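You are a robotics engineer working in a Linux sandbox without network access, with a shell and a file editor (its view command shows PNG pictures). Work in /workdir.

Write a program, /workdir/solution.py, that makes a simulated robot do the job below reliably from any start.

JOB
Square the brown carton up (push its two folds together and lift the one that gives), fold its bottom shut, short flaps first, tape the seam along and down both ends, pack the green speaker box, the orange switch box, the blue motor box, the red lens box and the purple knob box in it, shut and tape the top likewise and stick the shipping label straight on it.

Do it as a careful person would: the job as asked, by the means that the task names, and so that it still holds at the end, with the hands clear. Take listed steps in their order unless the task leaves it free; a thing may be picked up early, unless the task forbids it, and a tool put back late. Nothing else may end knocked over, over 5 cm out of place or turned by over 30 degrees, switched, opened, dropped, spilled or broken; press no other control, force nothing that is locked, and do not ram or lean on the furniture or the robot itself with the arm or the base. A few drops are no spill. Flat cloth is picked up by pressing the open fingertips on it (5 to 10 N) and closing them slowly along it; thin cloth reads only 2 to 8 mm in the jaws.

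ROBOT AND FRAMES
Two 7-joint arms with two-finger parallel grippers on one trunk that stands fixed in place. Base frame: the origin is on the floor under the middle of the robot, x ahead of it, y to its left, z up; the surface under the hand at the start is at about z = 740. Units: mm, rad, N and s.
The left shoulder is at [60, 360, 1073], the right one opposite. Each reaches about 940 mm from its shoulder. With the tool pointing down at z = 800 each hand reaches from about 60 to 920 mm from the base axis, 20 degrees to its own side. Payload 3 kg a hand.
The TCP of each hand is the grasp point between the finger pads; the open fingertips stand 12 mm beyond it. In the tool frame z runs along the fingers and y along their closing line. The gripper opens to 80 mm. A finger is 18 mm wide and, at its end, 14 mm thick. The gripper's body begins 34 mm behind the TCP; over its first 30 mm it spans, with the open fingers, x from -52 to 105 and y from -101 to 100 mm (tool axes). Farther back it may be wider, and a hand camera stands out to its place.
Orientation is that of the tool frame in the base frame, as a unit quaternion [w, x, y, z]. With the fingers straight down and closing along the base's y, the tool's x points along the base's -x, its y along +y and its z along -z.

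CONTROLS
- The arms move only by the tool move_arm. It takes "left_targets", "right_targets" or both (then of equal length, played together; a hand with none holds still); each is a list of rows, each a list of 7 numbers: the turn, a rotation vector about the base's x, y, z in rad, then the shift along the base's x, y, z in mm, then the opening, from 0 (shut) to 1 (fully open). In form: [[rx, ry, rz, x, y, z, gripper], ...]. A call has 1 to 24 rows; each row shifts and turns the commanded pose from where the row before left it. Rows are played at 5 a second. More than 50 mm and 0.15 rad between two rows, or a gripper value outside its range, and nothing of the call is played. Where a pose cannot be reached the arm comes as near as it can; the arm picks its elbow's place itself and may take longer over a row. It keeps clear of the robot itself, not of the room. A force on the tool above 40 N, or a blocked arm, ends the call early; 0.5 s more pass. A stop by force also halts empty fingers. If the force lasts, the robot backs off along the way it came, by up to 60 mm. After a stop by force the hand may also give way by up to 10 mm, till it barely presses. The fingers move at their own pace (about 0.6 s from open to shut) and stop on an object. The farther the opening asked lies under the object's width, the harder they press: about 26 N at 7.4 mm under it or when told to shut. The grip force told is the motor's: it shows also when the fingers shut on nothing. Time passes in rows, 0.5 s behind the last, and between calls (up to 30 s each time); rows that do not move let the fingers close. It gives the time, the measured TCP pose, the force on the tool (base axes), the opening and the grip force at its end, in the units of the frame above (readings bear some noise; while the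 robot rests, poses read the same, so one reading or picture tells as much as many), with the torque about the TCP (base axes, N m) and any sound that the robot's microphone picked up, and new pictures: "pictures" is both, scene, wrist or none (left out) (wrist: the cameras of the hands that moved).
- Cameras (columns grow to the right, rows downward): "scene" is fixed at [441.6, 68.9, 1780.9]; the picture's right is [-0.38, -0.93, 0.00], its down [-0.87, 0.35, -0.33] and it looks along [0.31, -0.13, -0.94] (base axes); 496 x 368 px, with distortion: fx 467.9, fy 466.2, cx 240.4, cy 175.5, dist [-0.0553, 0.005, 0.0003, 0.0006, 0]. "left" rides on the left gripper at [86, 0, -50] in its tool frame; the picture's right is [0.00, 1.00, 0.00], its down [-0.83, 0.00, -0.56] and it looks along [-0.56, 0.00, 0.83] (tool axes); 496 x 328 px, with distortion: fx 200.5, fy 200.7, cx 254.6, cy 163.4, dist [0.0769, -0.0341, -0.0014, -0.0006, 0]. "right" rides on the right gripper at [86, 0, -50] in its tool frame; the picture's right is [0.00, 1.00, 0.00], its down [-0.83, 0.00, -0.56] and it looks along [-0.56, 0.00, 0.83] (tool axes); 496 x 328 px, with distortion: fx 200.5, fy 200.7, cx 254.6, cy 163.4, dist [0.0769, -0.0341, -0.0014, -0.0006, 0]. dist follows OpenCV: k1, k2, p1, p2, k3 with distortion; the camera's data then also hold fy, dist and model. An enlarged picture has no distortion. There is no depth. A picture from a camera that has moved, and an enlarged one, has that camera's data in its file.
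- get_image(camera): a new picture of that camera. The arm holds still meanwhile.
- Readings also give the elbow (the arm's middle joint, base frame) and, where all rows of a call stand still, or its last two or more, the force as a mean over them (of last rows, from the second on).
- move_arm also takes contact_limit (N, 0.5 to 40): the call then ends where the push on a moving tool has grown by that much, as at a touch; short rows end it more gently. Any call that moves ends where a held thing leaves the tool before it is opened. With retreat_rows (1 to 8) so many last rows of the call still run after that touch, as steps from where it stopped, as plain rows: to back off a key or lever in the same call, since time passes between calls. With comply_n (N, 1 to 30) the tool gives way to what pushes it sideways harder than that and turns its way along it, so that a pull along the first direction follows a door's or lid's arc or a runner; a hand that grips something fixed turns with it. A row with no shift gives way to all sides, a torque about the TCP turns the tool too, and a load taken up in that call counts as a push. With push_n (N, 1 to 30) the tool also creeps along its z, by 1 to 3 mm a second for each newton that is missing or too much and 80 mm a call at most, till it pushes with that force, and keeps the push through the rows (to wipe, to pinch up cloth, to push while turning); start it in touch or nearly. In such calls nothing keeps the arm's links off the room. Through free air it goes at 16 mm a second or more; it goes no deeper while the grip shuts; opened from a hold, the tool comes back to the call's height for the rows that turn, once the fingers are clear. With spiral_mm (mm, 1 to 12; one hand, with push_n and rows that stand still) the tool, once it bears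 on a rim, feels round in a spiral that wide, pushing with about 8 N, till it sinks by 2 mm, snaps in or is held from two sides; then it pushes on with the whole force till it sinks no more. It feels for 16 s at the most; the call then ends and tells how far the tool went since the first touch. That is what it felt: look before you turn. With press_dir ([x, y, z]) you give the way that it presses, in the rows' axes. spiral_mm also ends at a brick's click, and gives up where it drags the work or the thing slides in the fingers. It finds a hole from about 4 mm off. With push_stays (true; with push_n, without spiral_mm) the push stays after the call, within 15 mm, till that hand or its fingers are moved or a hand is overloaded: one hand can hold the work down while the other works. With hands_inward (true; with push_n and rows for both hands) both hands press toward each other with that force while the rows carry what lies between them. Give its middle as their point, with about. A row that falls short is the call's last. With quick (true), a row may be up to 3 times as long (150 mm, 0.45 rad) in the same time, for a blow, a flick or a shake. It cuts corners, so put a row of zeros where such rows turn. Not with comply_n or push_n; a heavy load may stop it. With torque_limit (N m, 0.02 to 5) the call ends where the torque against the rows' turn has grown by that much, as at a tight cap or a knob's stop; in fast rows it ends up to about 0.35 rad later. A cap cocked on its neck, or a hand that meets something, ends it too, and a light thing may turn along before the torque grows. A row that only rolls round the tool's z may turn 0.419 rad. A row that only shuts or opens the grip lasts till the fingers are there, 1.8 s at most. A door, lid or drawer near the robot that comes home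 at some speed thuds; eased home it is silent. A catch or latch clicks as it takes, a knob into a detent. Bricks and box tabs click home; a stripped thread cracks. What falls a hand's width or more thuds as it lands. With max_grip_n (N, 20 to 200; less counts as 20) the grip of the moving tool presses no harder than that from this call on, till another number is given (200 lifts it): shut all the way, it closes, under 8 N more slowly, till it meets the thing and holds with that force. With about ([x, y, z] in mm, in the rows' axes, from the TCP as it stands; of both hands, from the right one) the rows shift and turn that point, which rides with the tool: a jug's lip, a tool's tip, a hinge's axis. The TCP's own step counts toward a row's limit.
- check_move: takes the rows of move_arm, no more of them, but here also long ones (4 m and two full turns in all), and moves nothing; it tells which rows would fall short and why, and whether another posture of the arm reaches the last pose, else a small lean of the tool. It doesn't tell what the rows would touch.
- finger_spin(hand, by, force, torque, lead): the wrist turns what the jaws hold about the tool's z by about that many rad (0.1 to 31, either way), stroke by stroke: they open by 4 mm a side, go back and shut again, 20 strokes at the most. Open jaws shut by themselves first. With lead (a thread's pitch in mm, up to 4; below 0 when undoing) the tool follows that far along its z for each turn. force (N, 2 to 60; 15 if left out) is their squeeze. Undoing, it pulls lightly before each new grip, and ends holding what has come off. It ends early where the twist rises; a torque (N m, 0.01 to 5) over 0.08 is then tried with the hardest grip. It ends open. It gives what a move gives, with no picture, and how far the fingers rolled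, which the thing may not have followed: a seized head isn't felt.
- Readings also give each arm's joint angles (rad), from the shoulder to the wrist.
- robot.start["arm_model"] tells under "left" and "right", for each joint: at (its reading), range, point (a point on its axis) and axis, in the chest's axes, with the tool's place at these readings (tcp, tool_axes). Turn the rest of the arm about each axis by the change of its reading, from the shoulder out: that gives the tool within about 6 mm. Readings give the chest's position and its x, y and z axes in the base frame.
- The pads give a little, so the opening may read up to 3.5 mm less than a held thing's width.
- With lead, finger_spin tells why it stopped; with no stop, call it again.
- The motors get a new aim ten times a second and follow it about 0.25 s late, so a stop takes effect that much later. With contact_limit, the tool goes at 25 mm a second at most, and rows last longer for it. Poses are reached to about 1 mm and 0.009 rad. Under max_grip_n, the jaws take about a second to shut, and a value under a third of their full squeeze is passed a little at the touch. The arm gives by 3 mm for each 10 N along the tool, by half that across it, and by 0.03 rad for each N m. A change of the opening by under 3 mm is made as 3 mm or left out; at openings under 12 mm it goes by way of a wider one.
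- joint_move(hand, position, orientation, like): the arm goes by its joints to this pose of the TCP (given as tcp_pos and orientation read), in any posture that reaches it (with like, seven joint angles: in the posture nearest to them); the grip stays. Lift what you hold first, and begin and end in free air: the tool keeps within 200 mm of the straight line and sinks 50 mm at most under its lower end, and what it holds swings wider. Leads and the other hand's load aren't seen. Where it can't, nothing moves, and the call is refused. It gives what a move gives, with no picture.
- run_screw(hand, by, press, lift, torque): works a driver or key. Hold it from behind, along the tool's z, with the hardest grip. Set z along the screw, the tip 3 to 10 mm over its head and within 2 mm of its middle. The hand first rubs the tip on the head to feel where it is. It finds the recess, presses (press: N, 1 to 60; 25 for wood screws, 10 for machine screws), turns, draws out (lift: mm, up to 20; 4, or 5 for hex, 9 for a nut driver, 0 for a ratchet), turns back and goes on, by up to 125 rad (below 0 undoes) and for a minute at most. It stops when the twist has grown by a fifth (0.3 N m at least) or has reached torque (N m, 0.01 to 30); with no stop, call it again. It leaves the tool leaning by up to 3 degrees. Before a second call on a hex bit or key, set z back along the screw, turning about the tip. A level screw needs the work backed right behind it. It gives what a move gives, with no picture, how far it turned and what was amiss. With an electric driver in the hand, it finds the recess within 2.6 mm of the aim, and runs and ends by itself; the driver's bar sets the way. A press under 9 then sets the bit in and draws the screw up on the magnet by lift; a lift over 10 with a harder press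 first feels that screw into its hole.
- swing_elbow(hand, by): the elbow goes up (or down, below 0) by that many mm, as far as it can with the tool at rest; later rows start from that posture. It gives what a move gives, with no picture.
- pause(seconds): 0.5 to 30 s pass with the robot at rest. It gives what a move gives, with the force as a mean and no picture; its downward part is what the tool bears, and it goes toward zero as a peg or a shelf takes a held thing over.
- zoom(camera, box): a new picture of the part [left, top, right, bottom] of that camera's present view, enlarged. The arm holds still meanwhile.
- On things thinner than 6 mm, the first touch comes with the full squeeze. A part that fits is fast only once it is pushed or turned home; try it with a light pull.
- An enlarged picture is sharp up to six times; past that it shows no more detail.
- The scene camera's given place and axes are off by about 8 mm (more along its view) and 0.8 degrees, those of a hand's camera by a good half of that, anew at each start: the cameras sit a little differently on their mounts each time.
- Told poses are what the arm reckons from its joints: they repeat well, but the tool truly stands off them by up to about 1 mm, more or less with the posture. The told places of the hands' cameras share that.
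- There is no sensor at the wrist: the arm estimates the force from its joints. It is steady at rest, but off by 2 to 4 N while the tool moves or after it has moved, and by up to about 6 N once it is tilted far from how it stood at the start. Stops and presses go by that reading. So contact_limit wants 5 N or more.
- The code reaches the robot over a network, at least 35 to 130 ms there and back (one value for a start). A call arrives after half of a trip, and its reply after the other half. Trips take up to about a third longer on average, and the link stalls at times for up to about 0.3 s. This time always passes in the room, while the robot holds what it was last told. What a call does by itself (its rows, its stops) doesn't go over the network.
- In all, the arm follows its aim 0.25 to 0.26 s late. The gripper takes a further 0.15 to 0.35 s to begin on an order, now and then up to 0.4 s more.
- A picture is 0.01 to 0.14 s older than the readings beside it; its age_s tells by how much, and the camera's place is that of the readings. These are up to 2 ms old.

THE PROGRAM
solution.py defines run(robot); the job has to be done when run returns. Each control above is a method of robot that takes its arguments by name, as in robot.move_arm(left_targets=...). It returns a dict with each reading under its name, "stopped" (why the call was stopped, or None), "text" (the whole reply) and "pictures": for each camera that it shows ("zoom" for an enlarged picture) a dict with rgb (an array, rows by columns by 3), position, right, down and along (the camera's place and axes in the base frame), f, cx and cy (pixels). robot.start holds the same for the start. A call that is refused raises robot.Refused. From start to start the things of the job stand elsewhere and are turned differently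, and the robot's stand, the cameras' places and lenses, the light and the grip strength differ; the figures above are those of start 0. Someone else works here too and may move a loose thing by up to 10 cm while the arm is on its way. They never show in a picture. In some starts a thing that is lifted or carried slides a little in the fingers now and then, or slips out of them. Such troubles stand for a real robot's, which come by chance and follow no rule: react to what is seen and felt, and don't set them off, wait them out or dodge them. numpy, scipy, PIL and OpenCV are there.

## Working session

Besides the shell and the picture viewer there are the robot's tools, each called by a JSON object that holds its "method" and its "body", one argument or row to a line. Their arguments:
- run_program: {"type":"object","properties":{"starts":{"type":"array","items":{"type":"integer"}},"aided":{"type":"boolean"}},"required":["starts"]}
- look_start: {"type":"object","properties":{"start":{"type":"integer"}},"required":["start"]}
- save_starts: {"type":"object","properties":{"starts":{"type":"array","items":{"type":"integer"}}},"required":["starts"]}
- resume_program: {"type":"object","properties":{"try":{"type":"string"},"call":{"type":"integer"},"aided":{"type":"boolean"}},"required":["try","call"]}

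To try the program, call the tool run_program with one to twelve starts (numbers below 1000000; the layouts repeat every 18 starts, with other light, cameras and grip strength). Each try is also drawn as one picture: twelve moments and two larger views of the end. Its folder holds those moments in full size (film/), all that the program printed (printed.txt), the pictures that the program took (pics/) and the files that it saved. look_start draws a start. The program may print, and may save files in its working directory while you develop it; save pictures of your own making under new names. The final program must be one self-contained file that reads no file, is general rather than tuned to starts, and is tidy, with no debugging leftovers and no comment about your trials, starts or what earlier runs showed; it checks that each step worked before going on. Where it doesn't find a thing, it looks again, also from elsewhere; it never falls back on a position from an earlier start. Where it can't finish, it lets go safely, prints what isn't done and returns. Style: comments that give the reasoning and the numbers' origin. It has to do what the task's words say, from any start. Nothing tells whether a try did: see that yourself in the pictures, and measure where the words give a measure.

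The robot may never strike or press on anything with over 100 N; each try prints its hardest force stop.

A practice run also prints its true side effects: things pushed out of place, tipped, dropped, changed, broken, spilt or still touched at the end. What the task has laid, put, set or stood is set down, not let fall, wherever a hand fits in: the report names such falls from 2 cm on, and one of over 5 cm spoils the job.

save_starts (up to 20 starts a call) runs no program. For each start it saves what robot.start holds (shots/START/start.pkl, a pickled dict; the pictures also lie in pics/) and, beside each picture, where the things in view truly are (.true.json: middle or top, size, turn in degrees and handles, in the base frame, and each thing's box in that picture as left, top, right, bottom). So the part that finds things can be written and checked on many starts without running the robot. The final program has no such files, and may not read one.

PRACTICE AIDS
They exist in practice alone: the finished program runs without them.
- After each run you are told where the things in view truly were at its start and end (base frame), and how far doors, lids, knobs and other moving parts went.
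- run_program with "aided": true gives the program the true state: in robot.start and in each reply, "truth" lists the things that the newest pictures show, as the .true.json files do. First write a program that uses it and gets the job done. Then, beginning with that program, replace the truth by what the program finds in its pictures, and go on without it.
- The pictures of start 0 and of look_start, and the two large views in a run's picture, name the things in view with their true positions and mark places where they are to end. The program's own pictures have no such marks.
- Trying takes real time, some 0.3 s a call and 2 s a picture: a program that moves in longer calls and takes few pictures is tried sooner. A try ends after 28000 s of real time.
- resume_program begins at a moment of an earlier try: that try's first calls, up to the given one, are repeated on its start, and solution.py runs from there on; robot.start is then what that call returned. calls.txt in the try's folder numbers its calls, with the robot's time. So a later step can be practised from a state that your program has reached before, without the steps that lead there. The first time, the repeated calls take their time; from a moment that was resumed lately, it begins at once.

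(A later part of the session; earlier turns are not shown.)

```bash
cd /workdir; ls; wc -l src/*.py dev/dbg.py dev/mock.py dev/kin.py
```

```text
__pycache__
dev
pics
runs
shots
solution.py
src
start0
tmp
  165 src/a_core.py
  208 src/b_eyes.py
  285 src/c_carton.py
   91 src/d_tape.py
   93 src/e_boxes.py
   25 src/f_label.py
  147 src/g_job.py
   82 dev/dbg.py
   73 dev/mock.py
   44 dev/kin.py
 1213 total
```

```bash
cd /workdir; cat src/a_core.py
```

```text
import itertools

import cv2
import numpy as np
from scipy.ndimage import map_coordinates
from scipy.optimize import least_squares
from scipy.spatial.transform import Rotation

EX, EY, EZ = np.eye(3)
HANDS = ("left", "right")
SIDE = {"left": 1, "right": -1}
SHOULDER = {hand: np.array([60.0, 360.0 * SIDE[hand], 1073.0]) for hand in HANDS}
TABLE = 740.0


class Trouble(Exception):
    """A step did not work and could not be put right."""


# ---------------------------------------------------------------- geometry

def vec(*values):
    return np.array(values, float)


def level(point, z=0):
    """The point moved plumb to a height."""
    return vec(point[0], point[1], z)


def unit(v):
    return np.asarray(v, float) / np.linalg.norm(v)


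def sind(deg):
    return np.sin(np.radians(deg))


def cosd(deg):
    return np.cos(np.radians(deg))


def heading(deg):
    """Level unit vector, so many degrees to the left of straight ahead."""
    return vec(cosd(deg), sind(deg), 0)


def bearing_of(v):
    return np.degrees(np.arctan2(v[1], v[0]))


def wrap(deg, period=360):
    return (deg + period / 2) % period - period / 2


def turn(axis, deg):
    return Rotation.from_rotvec(unit(axis) * np.radians(deg)).as_matrix()


def tool(along, camera_side):
    """Tool axes with the fingers along one direction and the camera toward another."""
    z = unit(along)
    x = unit(camera_side - z * np.dot(camera_side, z))
    return np.column_stack([x, np.cross(z, x), z])


def upright(camera_side, pitch=0):
    """Fingers down, then swung toward the camera's side by pitch degrees."""
    return tool(-EZ * cosd(pitch) + camera_side * sind(pitch),
                camera_side * cosd(pitch) + EZ * sind(pitch))


def placed(point, axes, part, grip=None):
    """The waypoint that puts a part of the tool (given in tool axes) on a point."""
    return point - axes @ part, axes, grip


def both(pose, *stops):
    """Waypoints for both hands from one rule, pose(hand, *stop)."""
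    return {hand: [pose(hand, *stop) for stop in stops] for hand in HANDS}


# ---------------------------------------------------------------- the arms

class Arms:
    """Moves both hands through waypoints (position, axes, opening) and keeps the readings."""

    def __init__(self, robot):
        self.robot = robot
        self.reading = robot.start
        self.sounds = ""
        self.aim = {}
        self.grip = {}
        for hand in HANDS:
            self.grip[hand] = min(1.0, self.width(hand) / 80)
            self.aim[hand] = (self.position(hand), self.axes(hand))

    def note(self, reply):
        if "left_tcp_pos" in reply:
            self.reading = reply
        self.sounds += "".join(line for line in reply["text"].split("\n") if line.startswith("heard"))
        return reply

    def position(self, hand):
        return vec(*self.reading[hand + "_tcp_pos"])

    def axes(self, hand):
        w, x, y, z = self.reading[hand + "_orientation"]
        return Rotation.from_quat([x, y, z, w]).as_matrix()

    def force(self, hand):
        return vec(*(self.reading.get(hand + "_mean force") or self.reading[hand + "_contact_force"]))

    def width(self, hand):
        return self.reading[hand + "_grip_width"]

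    def move(self, left=None, right=None, step=45, swing=0.14, may_stop=False, **options):
        """Play waypoints, both hands in step. None in a waypoint keeps what was.
        Returns False if a touch or the arm's reach ended the move, where that is allowed."""
        ways = {hand: way for hand, way in zip(HANDS, (left, right)) if way}
        rows = {hand: [] for hand in ways}
        for k in range(max(map(len, ways.values()))):
            legs = {}
            for hand, way in ways.items():
                point, axes, grip = (tuple(way[k]) + (None,))[:3] if k < len(way) else (None,) * 3
                old_point, old_axes = self.aim[hand]
                point = old_point if point is None else point
                axes = old_axes if axes is None else axes
                if grip is not None:
                    self.grip[hand] = grip
                legs[hand] = np.r_[Rotation.from_matrix(axes @ old_axes.T).as_rotvec(), point - old_point]
                self.aim[hand] = (point, axes)
            count = max(1, *(int(np.ceil(max(np.linalg.norm(leg[:3]) / swing, np.linalg.norm(leg[3:]) / step)))
                             for leg in legs.values()))
            for hand, leg in legs.items():
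                rows[hand] += [(leg / count).tolist() + [float(self.grip[hand])]] * count
        for first in range(0, len(rows[hand]), 24):
            targets = {hand + "_targets": rows[hand][first:first + 24] for hand in rows}
            reply = self.note(self.robot.move_arm(pictures="none", **targets, **options))
            if reply["stopped"] or "out of reach" in reply["text"]:
                for hand in ways:
                    self.aim[hand] = (self.position(hand), self.axes(hand))
                if may_stop:
                    return False
                raise Trouble("a move was cut short (%s)" % (reply["stopped"] or "out of reach"))
        return True

    def one(self, hand, *way, **options):
        return self.move(**{hand: way}, **options)

    def shift(self, hand, by, grip=None, **options):
        return self.one(hand, (self.aim[hand][0] + by, None, grip), **options)

    def set_grip(self, hand, grip):
        self.one(hand, (None, None, grip), (None, None), (None, None))

    def rest(self, seconds=0.5):
        self.note(self.robot.pause(seconds=seconds))

    def posture(self, hand, point, axes, joints):
        """Go by the joints into a known posture: the elbow drifts in straight moves."""
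        x, y, z, w = Rotation.from_matrix(axes).as_quat().tolist()
        self.note(self.robot.joint_move(hand=hand, position=point.tolist(),
                                        orientation=[w, x, y, z], like=list(joints)))
        self.aim[hand] = (point, axes)
```

```bash
cd /workdir; cat src/b_eyes.py
```

```text
# ---------------------------------------------------------------- seeing

CAMERA, CAMERA_LEAN = vec(86, 0, -50), 34.2   # a hand camera's place on the tool, and its lean to the fingers


def looking(target, bearing, tilt, distance):
    """The waypoint from which a hand's camera faces a bearing and sees a point, tilt degrees off plumb."""
    sight = heading(bearing) * sind(tilt) - EZ * cosd(tilt)
    return placed(target - sight * distance, upright(-heading(bearing), CAMERA_LEAN - tilt), CAMERA, 1.0)


class View:
    """One picture of a hand's camera, freed of distortion."""

    def __init__(self, hand, picture):
        self.hand = hand
        self.lens = np.array([[picture["f"], 0, picture["cx"]], [0, picture["fy"], picture["cy"]], [0, 0, 1]])
        self.rgb = cv2.undistort(np.asarray(picture["rgb"]), self.lens, vec(*picture["dist"]))
        self.told = vec(*picture["position"]), np.column_stack([picture[k] for k in ("right", "down", "along")])
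        self.place, self.axes = self.told
        # Known pixels: inside the picture and clear of the open fingers in its lowest third.
        self.known = cv2.erode(self.rgb.any(axis=2).astype(np.uint8), np.ones((5, 5)), borderValue=0) > 0
        for side in (1, -1):
            finger = vec((68, 64), (112, 64), (215, 175), (110, 175), (68, 110)) * (side, 1) + self.lens[:2, 2]
            self.known &= cv2.fillPoly(np.zeros(self.known.shape), [finger.astype(np.int32)], 1) == 0

    def mount(self, error):
        """Allow for how the camera sits on its mount: a shift and a turn, in its own axes."""
        place, axes = self.told
        self.place, self.axes = place + axes @ error[:3], axes @ Rotation.from_rotvec(error[3:]).as_matrix()
        return self

    def project(self, points):
        seen = (points - self.place) @ self.axes @ self.lens.T
        return seen[..., :2] / np.maximum(seen[..., 2:], 1)

    def rays(self, pixels):
        return np.c_[pixels, np.ones(len(pixels))] @ np.linalg.inv(self.lens).T @ self.axes.T

    def on_level(self, pixels, z):
        rays = self.rays(pixels)
        return self.place + rays * (z - self.place[2]) / np.minimum(rays[:, 2:], -0.05)


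def calibrate(views):
    """How both cameras sit on their mounts. Two rays to one spot of the room must meet."""
    sift, spots = cv2.SIFT_create(contrastThreshold=0.02), []
    for view in views:
        keys, looks = sift.detectAndCompute(cv2.cvtColor(view.rgb, cv2.COLOR_RGB2GRAY), view.known.astype(np.uint8))
        spots.append((vec(*[key.pt for key in keys]), looks))
    pairs = []
    for i, j in itertools.combinations(range(len(views)), 2):
        same = np.array([(a.queryIdx, a.trainIdx) for a, b in cv2.BFMatcher().knnMatch(spots[i][1], spots[j][1], k=2)
                         if a.distance < 0.75 * b.distance])
        if len(same) > 5:
            pairs.append((views[i], views[j], spots[i][0][same[:, 0]], spots[j][0][same[:, 1]]))
    # The mounts are good to about 3 mm and 0.3 degrees on each axis: that is the unit of the unknowns.
    spread = np.repeat([3, np.radians(0.3)], 3)

    def misses(errors):
        for view in views:
            view.mount(errors.reshape(2, 6)[HANDS.index(view.hand)] * spread)
        pixels = []
        for one, other, here, there in pairs:
            a, b, base = one.rays(here), other.rays(there), unit(other.place - one.place)
            slope = np.hypot(np.linalg.norm(np.cross(base, a), axis=1), np.linalg.norm(np.cross(base, b), axis=1))
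            pixels.append(np.cross(a, b) @ base / slope * one.lens[0, 0])
        return np.concatenate(pixels)

    errors = np.zeros(12)
    for scale in (2, 1, 0.4):
        weights = 1 / (1 + (misses(errors) / scale) ** 2)
        errors = least_squares(lambda e: np.r_[misses(e) * weights / scale / 2, e], errors).x
    misses(errors)
    return dict(zip(HANDS, errors.reshape(2, 6) * spread))


# Hue (degrees, from and to) and saturation (percent, from and to) of each colour.
COLOURS = {"green": (95, 165, 30, 100), "orange": (12, 26, 58, 100), "blue": (205, 242, 38, 100),
           "red": (-18, 11, 42, 100), "purple": (252, 305, 28, 100), "brown": (20, 42, 32, 100)}


def coloured(view, colour):
    hue, saturation, value = np.moveaxis(cv2.cvtColor(cv2.GaussianBlur(view.rgb, (3, 3), 0.7).astype(np.float32),
                                                      cv2.COLOR_RGB2HSV), 2, 0)
    first, last, least, most = COLOURS[colour]
    return ((hue - first) % 360 < last - first) & (least < saturation * 100) & (saturation * 100 <= most) & (value > 22)


def blobs(mask, smallest=25):
    closed = cv2.morphologyEx(mask.astype(np.uint8), cv2.MORPH_CLOSE, np.ones((3, 3)))
    found = cv2.findContours(closed, cv2.RETR_EXTERNAL, cv2.CHAIN_APPROX_NONE)[0]
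    return [blob for blob in found if cv2.contourArea(blob) >= smallest]


def filled(view, shapes):
    mask = np.zeros(view.known.shape, np.uint8)
    for shape in shapes:
        cv2.fillPoly(mask, [shape], 1)
    return mask


def depth_map(mask):
    """For each pixel, how far inside the mask it lies; below zero outside."""
    inside, outside = (cv2.distanceTransform(m, cv2.DIST_L2, cv2.DIST_MASK_PRECISE) for m in (mask, 1 - mask))
    return np.clip(inside.astype(float) - outside + 0.5 - mask, -60, 60)


def sample(image, pixels):
    return map_coordinates(image, [pixels[..., 1], pixels[..., 0]], order=1, mode="nearest")


def outline(view, parts):
    """Points on the outline of a thing made of convex parts, as weights on the parts' corners."""
    pixels = view.project(np.vstack(parts))
    corner, weights, hulls, first = np.eye(len(pixels)), [], [], 0
    for part in parts:
        hull = first + cv2.convexHull(pixels[first:first + len(part)].astype(np.float32), returnPoints=False)[:, 0]
        hulls.append(np.round(pixels[hull]).astype(np.int32))
        for a, b in zip(hull, np.roll(hull, 1)):
            count = int(min(np.linalg.norm(pixels[a] - pixels[b]), 400) / 3) + 1
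            weights += [corner[a] * t + corner[b] * (1 - t) for t in (np.arange(count) + 0.5) / count]
        first += len(part)
    weights = np.array(weights)
    at, whole = view.project(weights @ np.vstack(parts)), filled(view, blobs(filled(view, hulls)))
    return weights[(sample(depth_map(whole), at) < 1.6) & (sample(view.known * 1.0, at) > 0.99)]


def fit(views, masks, shape, guess, scales=(6, 2, 1)):
    """Lay the outline of shape(numbers) on the edge of the masks.
    Gives the numbers, and the share of the outline that lies within 2 pixels of an edge."""
    maps, numbers = [depth_map(mask) for mask in masks], np.r_[guess, 0.0]
    for scale in scales:
        outlines = [outline(view, shape(numbers[:-1])) for view in views]
        if sum(map(len, outlines)) < 15:
            return guess, 0.0

        def misses(trial):
            # The last number takes up the blur, which makes a mask a little too fat or too thin.
            corners = np.vstack(shape(trial[:-1]))
            off = [sample(m, view.project(w @ corners)) - np.tanh(trial[-1]) for view, m, w in zip(views, maps, outlines)]
            return np.concatenate(off + [(trial - np.r_[guess, 0]) * 0.01])

        found = least_squares(misses, numbers, loss="cauchy", f_scale=scale, max_nfev=25)
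        numbers = found.x
    return numbers[:-1], float(np.mean(abs(found.fun[:-len(numbers)]) < 2))


def block(xs, ys, zs):
    return vec(*itertools.product(xs, ys, zs))


def posed(parts, x, y, yaw):
    return [part @ turn(EZ, yaw).T + (x, y, 0) for part in parts]


def best_fit(views, masks, shape, guesses, enough=0.85):
    """The best fit from several first guesses, which are tried until one is good enough."""
    best = None, 0.0
    for guess in guesses:
        best = max(best, fit(views, masks, shape, vec(*guess)), key=lambda found: found[1])
        if best[1] > enough:
            break
    return best


def middle_of(view, blob, z):
    moments = cv2.moments(blob)
    return view.on_level(vec((moments["m10"], moments["m01"])) / moments["m00"], z)[0]


class Eyes:
    """Takes pictures with the hands' cameras."""

    def __init__(self, arms):
        self.arms = arms
        self.errors = {hand: np.zeros(6) for hand in HANDS}

    def view(self, hand):
        picture = self.arms.note(self.arms.robot.get_image(camera=hand))["pictures"][hand]
        return View(hand, picture).mount(self.errors[hand])

    def survey(self):
        """Look over the whole table with both hands, and calibrate their cameras on the way."""
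        def pose(hand, x, y, z, bearing, tilt, distance):
            return looking(vec(x, y * SIDE[hand], z), bearing * SIDE[hand], tilt, distance)

        stops = ((800, 330, 740, 35, 35, 430), (760, 260, 740, 0, 30, 480), (900, 150, 800, 0, 55, 400),
                 (820, 60, 740, -40, 35, 430), (760, 40, 740, -80, 30, 400))
        for hand in reversed(HANDS):
            self.arms.posture(hand, *pose(hand, *stops[0])[:2], (0.15, 0.25, 0.05, 1.8, 0, 1.05, 0.8))
        views = []
        for stop in stops:
            self.arms.move(**both(pose, stop))
            views += [self.view(hand) for hand in HANDS]
        self.errors = calibrate(views)
        return views

    def overview(self, point, hands=HANDS, bearing=65, tilt=38):
        """Raise the hands and look at a point from its left and its right."""
        arms = self.arms
        arms.move(**{hand: [(vec(*arms.aim[hand][0][:2], max(arms.aim[hand][0][2], 1060)), None)] for hand in hands},
                  may_stop=True)
        for hand in hands:
            arms.posture(hand, *looking(point, -bearing * SIDE[hand], tilt, 400)[:2], (0.05, 0.3, 0.2, 1.75, -0.2, 1.1, -0.8))
        arms.move(**{hand: [(None, None, 1.0)] * 4 for hand in hands})
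        return [self.view(hand) for hand in hands]
```

```bash
cd /workdir; cat src/c_carton.py
```

```text
# ---------------------------------------------------------------- the carton: its shape, and finding it

# The carton's measures. Its hinges lie on the inner faces; heights count from the walls' middle.
HALF_LONG, HALF_WIDE, BOARD = 110.0, 75.0, 3.5
SHORT_HINGE, LONG_HINGE, FLAP = 46.0, 50.5, 76.0
SHUT_END, OPEN_END = LONG_HINGE + BOARD, LONG_HINGE + FLAP
# The seam points 115 degrees to the left during the work: with the seam square to the robot,
# the right wrist would pass through its straight posture as it tapes.
SEAM = 115.0
STANDING, SHUT = (0, 0, 0, 0), (90, 90, 90, 90)   # flap angles: left, right, far, near


class Carton:
    """The standing carton's own frame: along the seam to the left, across it to the far side, and up."""

    def __init__(self, centre, seam, foot, flaps=SHUT):
        self.centre, self.seam, self.foot, self.flaps = level(centre), seam, foot, flaps
        self.along, self.far = heading(seam), heading(seam - 90)

    def at(self, along, far, up):
        """foot is how far the lower end stands out from the walls' middle."""
        return self.centre + self.along * along + self.far * far + EZ * (TABLE + self.foot + up)

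    def short_flap(self, hand):
        """Hinge and outward direction of the upper short flap on that hand's side."""
        return self.at(HALF_LONG * SIDE[hand], 0, SHORT_HINGE), self.along * SIDE[hand]

    def long_flap(self, hand):
        """The same for the long flap that the hand works: the far one is the left hand's."""
        return self.at(0, HALF_WIDE * SIDE[hand], LONG_HINGE), self.far * SIDE[hand]

    def parts(self):
        body = vec(*[self.at(*corner) for corner in block((-HALF_LONG - BOARD, HALF_LONG + BOARD),
                                                          (-HALF_WIDE - BOARD, HALF_WIDE + BOARD), (-self.foot, LONG_HINGE))])
        hinges = [self.short_flap(hand) + (HALF_WIDE,) for hand in HANDS] + [self.long_flap(hand) + (HALF_LONG,) for hand in HANDS]
        return [body] + [vec(*[on_flap(hinge, out, angle, radius, off) + np.cross(EZ, out) * side
                               for radius, off, side in block((0, FLAP), (0, BOARD), (3 - half, half - 3))])
                         for (hinge, out, half), angle in zip(hinges, self.flaps)]


def on_flap(hinge, out, angle, radius, off):
    """A point that far from the hinge and off the inner face of a flap. Angle 0 stands, 90 is shut."""
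    return hinge + (EZ * cosd(angle) - out * sind(angle)) * radius + (out * cosd(angle) + EZ * sind(angle)) * off


def find_card(views, shape, guess, height):
    """Fit a shape of the carton (x, y, turn, ...) to the brown in the views, also if it was moved."""
    found = [blobs(coloured(view, "brown"), 1500) for view in views]
    guesses = [guess]
    for view, large in zip(views, found):
        if large:
            shift = middle_of(view, max(large, key=cv2.contourArea), height) - np.vstack(shape(guess)).mean(axis=0)
            guesses += [np.r_[guess[:3] + vec(*shift[:2], twist), guess[3:]] for twist in (0, 25, -25)]
    return best_fit(views, [filled(view, large) for view, large in zip(views, found)], shape, guesses, 0.75)


def flat_shape(numbers):
    """The flat carton about the middle of the long wall that lies on the table; its x points to the right."""
    return posed([block((-107, 107), (-OPEN_END, OPEN_END), (TABLE, TABLE + 4)),
                  block((-107, 257), (5 - OPEN_END, OPEN_END - 5), (TABLE + 4, TABLE + 7)),
                  block((43, 257), (-OPEN_END, OPEN_END), (TABLE + 9, TABLE + 12.5))], *numbers)


def lying_shape(far_end):
    """The carton on a long wall, an open end toward the robot; the last number is its lean to the left."""
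    def shape(numbers):
        tube = block((-OPEN_END + 2, far_end), (-HALF_LONG - BOARD, HALF_LONG + BOARD), (-HALF_WIDE - BOARD, HALF_WIDE + BOARD))
        tube = tube @ vec(EX, EY, EY * sind(numbers[3]) + EZ * cosd(numbers[3]))
        return posed([tube + EZ * (TABLE - tube[:, 2].min())], *numbers[:3])
    return shape


def standing_shape(foot, flaps):
    """The standing carton; the flaps' angles are among the numbers unless they are given."""
    return lambda numbers: Carton(numbers, numbers[2], foot, flaps or numbers[3:]).parts()


# ---------------------------------------------------------------- the carton: handling it

FLAT_PLACE = vec(665, 55, -90)   # x, y and turn at which both arms have room to square the carton up


def slide_flat(arms, flat):
    """Press on the flat carton's walls with both hands and slide it to its place."""
    def pose(hand, part, up):
        x, y, yaw = flat + (FLAT_PLACE - flat) * part
        point = vec(x, y, TABLE + 2 * BOARD + up) + heading(yaw) * (75 - 145 * SIDE[hand])
        return placed(point, upright(heading(yaw - 90), -14), vec(5, 0, 12), 0)

    arms.move(**both(pose, (0, 140), (0, 15)))
    arms.move(**both(pose, (0, -3)), step=6); say(arms, 'pressed')
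    arms.move(**both(pose, *[(part, -3) for part in np.linspace(0, 1, 18)]), step=15); say(arms, 'slid')
    arms.move(**both(pose, (1, 15), (1, 140)))


def square_up(arms, flat):
    """Push the two folds together, lift the right one and bend the walls on past square."""
    right = heading(flat[2])
    ahead = np.cross(EZ, right)
    down = upright(-ahead)

    def at(u, up):
        return level(flat, TABLE + up) + right * u

    def stopper(inward, up=1.8, swing=0, lean=2):
        # The corner of the shut left fingertips, on the left fold.
        axes = turn(ahead, -lean) @ turn(EZ, -swing) @ down
        return placed(at(inward - HALF_LONG, up) + ahead * 9, axes, vec(-9, -14, 12), 0)

    def lifter(angle, shift=0, less=0, squeeze=0):
        # The edge of the shut right fingertips, on the arc of the fold that rises.
        fold = (2 * HALF_WIDE - less) * vec(cosd(angle), sind(angle))
        fold -= unit(fold + (2 * HALF_LONG, 0)) * squeeze
        return placed(at(HALF_LONG + shift + fold[0], 4.5 + fold[1]), turn(ahead, 10) @ down, vec(0, 14, 12), 0)

    def press(*stops):
        # Each hand is aimed squeeze mm into the card: 2 N for each.
        arms.move(left=[stopper(squeeze, swing=swing, lean=2 * (swing == 0)) for _, squeeze, swing in stops],
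                  right=[lifter(angle, squeeze=squeeze) for angle, squeeze, _ in stops])

    arms.move(left=[stopper(-20, 100), stopper(-8, 7), stopper(-2)],
              right=[(lifter(2, 30)[0] + EZ * 90, lifter(2)[1], 0), lifter(4, 8), lifter(2, 2)])
    press((2, 7, 0), (2, 7, 0))
    press(*[(angle, 9, 0) for angle in (3, 4, 6, 8, 11, 14, 17, 20, 24)]); say(arms, 'sq24', peeked(arms))
    press((24, 3.5, 0), (24, 3.5, 0))
    # The left hand's body would meet the rising wall: it turns its narrow side to it, later leans away.
    press(*[(24, 3.5, swing) for swing in np.linspace(7.5, 90, 12)])
    press(*[(angle, 3, 90) for angle in range(28, 49, 4)]); say(arms, 'sq48', peeked(arms))

    def raised(hand, angle, more=0):
        shift = np.interp(angle, (48, 52, 72), (0, 50, 140))
        if hand == "right":
            return lifter(angle, shift, np.interp(angle, (48, 70), (3, 1)) + more)
        lean = max(0, angle - 49)
        up = max(1.8 + 10 * sind(lean), 106 * sind(lean) - 61 * cosd(lean) + 5)   # the camera clears the table
        inward = shift + 220 - np.sqrt(220 ** 2 - up ** 2) + np.interp(angle, (48, 90), (2.5, -1.5))
        return stopper(inward, up, 90, lean)

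    arms.move(**both(raised, *[(angle,) for angle in (49, 50, 51, *range(52, 85, 4))]), step=15); say(arms, 'sq84', peeked(arms))
    arms.move(**both(raised, (88, 2), (92, 2), (95, 2), (95, 4), (95, 4)), step=15); say(arms, 'sq95', peeked(arms))
    point = arms.aim["left"][0]
    arms.one("left", *[(point - right * away + EZ * up, None)
                       for away, up in ((4, -2), (8, -3), (8, -3), (15, 5), (60, 70), (120, 220))])
    # The creases spring back by about 48 degrees, so the walls go on to 135.
    arms.one("right", *[raised("right", angle, 3) for angle in np.linspace(98, 135, 12)]); say(arms, 'sq135', peeked(arms))
    arms.rest(2)
    arms.one("right", *[raised("right", angle, 1 if angle > 100 else -1) for angle in np.linspace(132, 75, 18)])
    arms.shift("right", right * 30 + EZ * 150)
    return np.r_[at(115, 0)[:2], flat[2] + 90, 0]


def stand_up(arms, lying, foot, spot):
    """Pinch the upper flap of the lying carton, swing it upright and set it on the spot."""
    middle, yaw = level(lying), lying[2]
    pinch = vec(-(OPEN_END - 13), HALF_WIDE * sind(lying[3]), HALF_WIDE + BOARD / 2)

    def pose(angle, lift, grip, back=0):
        frame = turn(EZ, yaw + (SEAM - 90 - yaw) * angle / 90) @ turn(EY, angle)
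        height = foot * sind(angle) + (HALF_WIDE + BOARD) * cosd(angle) + lift
        centre = middle + (spot - middle) * angle / 90 + EZ * (TABLE + height)
        return centre + frame @ (pinch - EX * back), tool(frame[:, 0], frame[:, 1]), grip

    point, axes, _ = pose(0, 0, 0.5, 50)
    arms.one("left", (point + EZ * 130, turn(axes[:, 0], 45) @ axes, 0.5), (point, axes), pose(0, 0, 0.5))
    arms.set_grip("left", 0); say(arms, 'pinched', arms.width('left'))
    arms.one("left", pose(0, 10, 0), *[pose(angle, 20, 0) for angle in range(6, 91, 6)])
    arms.one("left", pose(90, 0, 0), step=5); say(arms, 'stood', arms.width('left'))
    arms.set_grip("left", 0.3)
    arms.one("left", pose(90, 90, 0.3))


def turn_carton(arms, carton, first, last, spot):
    """Take the shut carton between the open fingertips of both hands, turn it and bring it to the spot.
    first and last are the bearings of the line between the hands."""
    half = HALF_LONG if abs(wrap(first - carton.seam, 180)) < 45 else HALF_WIDE

    def pose(hand, part, gap, height):
        out = heading(first + (last - first) * part) * SIDE[hand]
        point = carton.at(0, 0, SHUT_END + height) + (spot - carton.centre) * part + out * (half + BOARD + gap)
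        return placed(point, upright(out, -6), vec(-9, 0, 8), 0.9)

    arms.move(**both(pose, (0, 30, 60), (0, 30, -20)))
    arms.move(**both(pose, (0, -2, -20)), step=8)
    arms.move(**both(pose, *[(part, -2, -20) for part in np.linspace(0, 1, int(abs(last - first) / 6) + 3)]), step=15)
    arms.move(**both(pose, (1, 10, -20)), step=6)
    arms.move(**both(pose, (1, 30, 60)))
    return Carton(spot, carton.seam + last - first, carton.foot)


def tip_over(arms, carton):
    """Lay the carton, which stands on its top flaps with the seam across, on its far side."""
    def pose(hand, angle, gap, back=0):
        out, ahead = carton.along * SIDE[hand], turn(carton.along, angle) @ carton.far
        height = OPEN_END * cosd(angle) + (HALF_WIDE + BOARD) * sind(angle) + 14 * min(1, 5 * sind(2 * angle))
        middle = carton.centre + carton.far * angle / 3 + EZ * (TABLE + height)
        point = middle + out * (HALF_LONG + BOARD + gap) - ahead * (HALF_WIDE - 18 + back)
        return placed(point, tool(ahead * cosd(6) - out * sind(6), out), vec(-9, 0, 8), 0.75)

    def above(hand, pitch, far, up):
        axes = tool(turn(carton.along, pitch) @ carton.far, carton.along * SIDE[hand])
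        return carton.at(175 * SIDE[hand], far, up), axes, 0.75

    arms.move(**both(above, (90, -50, 135), (45, -70, 95), (0, -80, 35)))
    arms.move(**both(pose, (0, 30)))
    arms.move(**both(pose, (0, -3)), step=8)
    arms.move(**both(pose, *[(angle, -3) for angle in (3, 6, *range(12, 85, 6), 87, 90)])); say(arms, 'tipped')
    arms.move(**both(pose, (90, 10)), step=6)
    arms.move(**both(pose, (90, 30, 100)))
    return np.r_[(carton.centre + carton.far * 30)[:2], carton.seam - 90, 0]


def spread_flaps(arms, carton):
    """Bend the top flaps out, opposite ones together so that the light carton stays."""
    def short(hand, angle, up=0):
        hinge, out = carton.short_flap(hand)
        return placed(on_flap(hinge, out, angle, 56, -6) + EZ * up, upright(out), vec(5, 0, 8), 0)

    def long(hand, angle, up=0):
        hinge, out = carton.long_flap(hand)
        pitch = np.interp(angle, (-90, 0), (10, -10) if hand == "left" else (-15, -20))
        return placed(on_flap(hinge, out, angle, 56, -6) + EZ * up, upright(out, pitch), vec(5, 0, 8), 0)

    for pose, most in ((short, -108), (long, -95)):
        arms.move(**both(pose, (6, 60), (6,), *[(angle,) for angle in np.linspace(0, most, 12)]))
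        arms.rest(4)
        arms.move(**both(pose, *[(angle,) for angle in np.linspace(most, -35, 8)], (-35, 70)))


def rising(angle):
    """The way (angle, up, away) of a fingertip that raises a flap from its angle to upright."""
    first = min(angle - 6, -12)
    return [(first, 90, 16), (first, 0, 16), *[(angle,) for angle in np.arange(first, -3, 10)]]


def fold_short_flaps(arms, carton, deepest):
    """Fold both short flaps in past shut and let the creases set. The inner finger of each open hand does it."""
    def pose(hand, angle, up=0, away=0):
        hinge, out = carton.short_flap(hand)
        if angle < 0:
            point = on_flap(hinge, out, angle, FLAP, 0) + out * 2 - EZ * 17
        else:
            point = on_flap(hinge, out, angle, max(44, 58 - angle / 2), 2) - EZ * 14 * min(0, cosd(angle))
        return placed(point + EZ * up + out * away, upright(carton.far * SIDE[hand]), vec(0, 54, 12), 1.0)

    arms.move(**both(pose, *rising(min(carton.flaps[:2])), *[(angle,) for angle in np.linspace(0, deepest, 12)]))
    arms.rest(20); say(arms, 'shorts', peeked(arms))
    arms.move(**both(pose, (90,), (70,), (50,), (50, 70)))


def fold_long_flaps(arms, carton):
    """Fold the long flaps over the short ones. The left hand ends holding both down."""
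    def hold_shorts(up):
        return placed(carton.at(0, -42, SHORT_HINGE + up), upright(-carton.far, -4), vec(0, 0, 12), 1.0)

    def pose(hand, angle, up=0, away=0):
        hinge, out = carton.long_flap(hand)
        if angle < 0:
            point = on_flap(hinge, out, angle, FLAP, 0) + out * 6 - EZ * 15
        else:
            point = on_flap(hinge, out, angle, max(54, 60 - angle / 3), 6)
        point = point + EZ * up + out * away + carton.along * (35 if hand == "left" else -55)
        pitch = np.interp(angle, (-70, 0, 64), (8, -5, -35) if hand == "left" else (0, 0, -22))
        return placed(point, upright(out, pitch), vec(-5, 0, 8), 0)

    far, near = rising(carton.flaps[2]), rising(carton.flaps[3])
    arms.move(left=[(arms.aim["left"][0] + (carton.along + carton.far) * 60, None), pose("left", *far[0])],
              right=[(None, None), hold_shorts(95)])
    arms.one("right", hold_shorts(45), hold_shorts(-2), step=12); say(arms, 'hold', peeked(arms))
    arms.one("left", *[pose("left", *stop) for stop in far[1:]], *[pose("left", angle) for angle in range(0, 65, 8)])
    arms.one("right", hold_shorts(95), *[pose("right", *stop) for stop in near]); say(arms, 'near', peeked(arms))
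    arms.move(left=[pose("left", max(64, angle + 8)) for angle in range(0, 73, 9)],
              right=[pose("right", angle) for angle in range(0, 73, 9)])
    arms.move(left=[pose("left", 84)], right=[pose("right", 86)], step=3)
    arms.rest(15); say(arms, 'longs', peeked(arms))
    arms.one("left", pose("left", 60), pose("left", 40), pose("left", 40, 50), on_seam(carton, 90), on_seam(carton, 50))
    arms.one("left", on_seam(carton, -3), step=8); say(arms, 'held', peeked(arms))
    arms.one("right", pose("right", 86, 100))


def on_seam(carton, up):
    """The left fingertips on both long flaps at the seam's left end, with the hand out of the gun's way."""
    axes = tool(-carton.along * cosd(40) - EZ * sind(40), EZ)
    return placed(carton.at(85, 0, SHUT_END + up), axes, vec(-9, 0, 10), 0.75)
```

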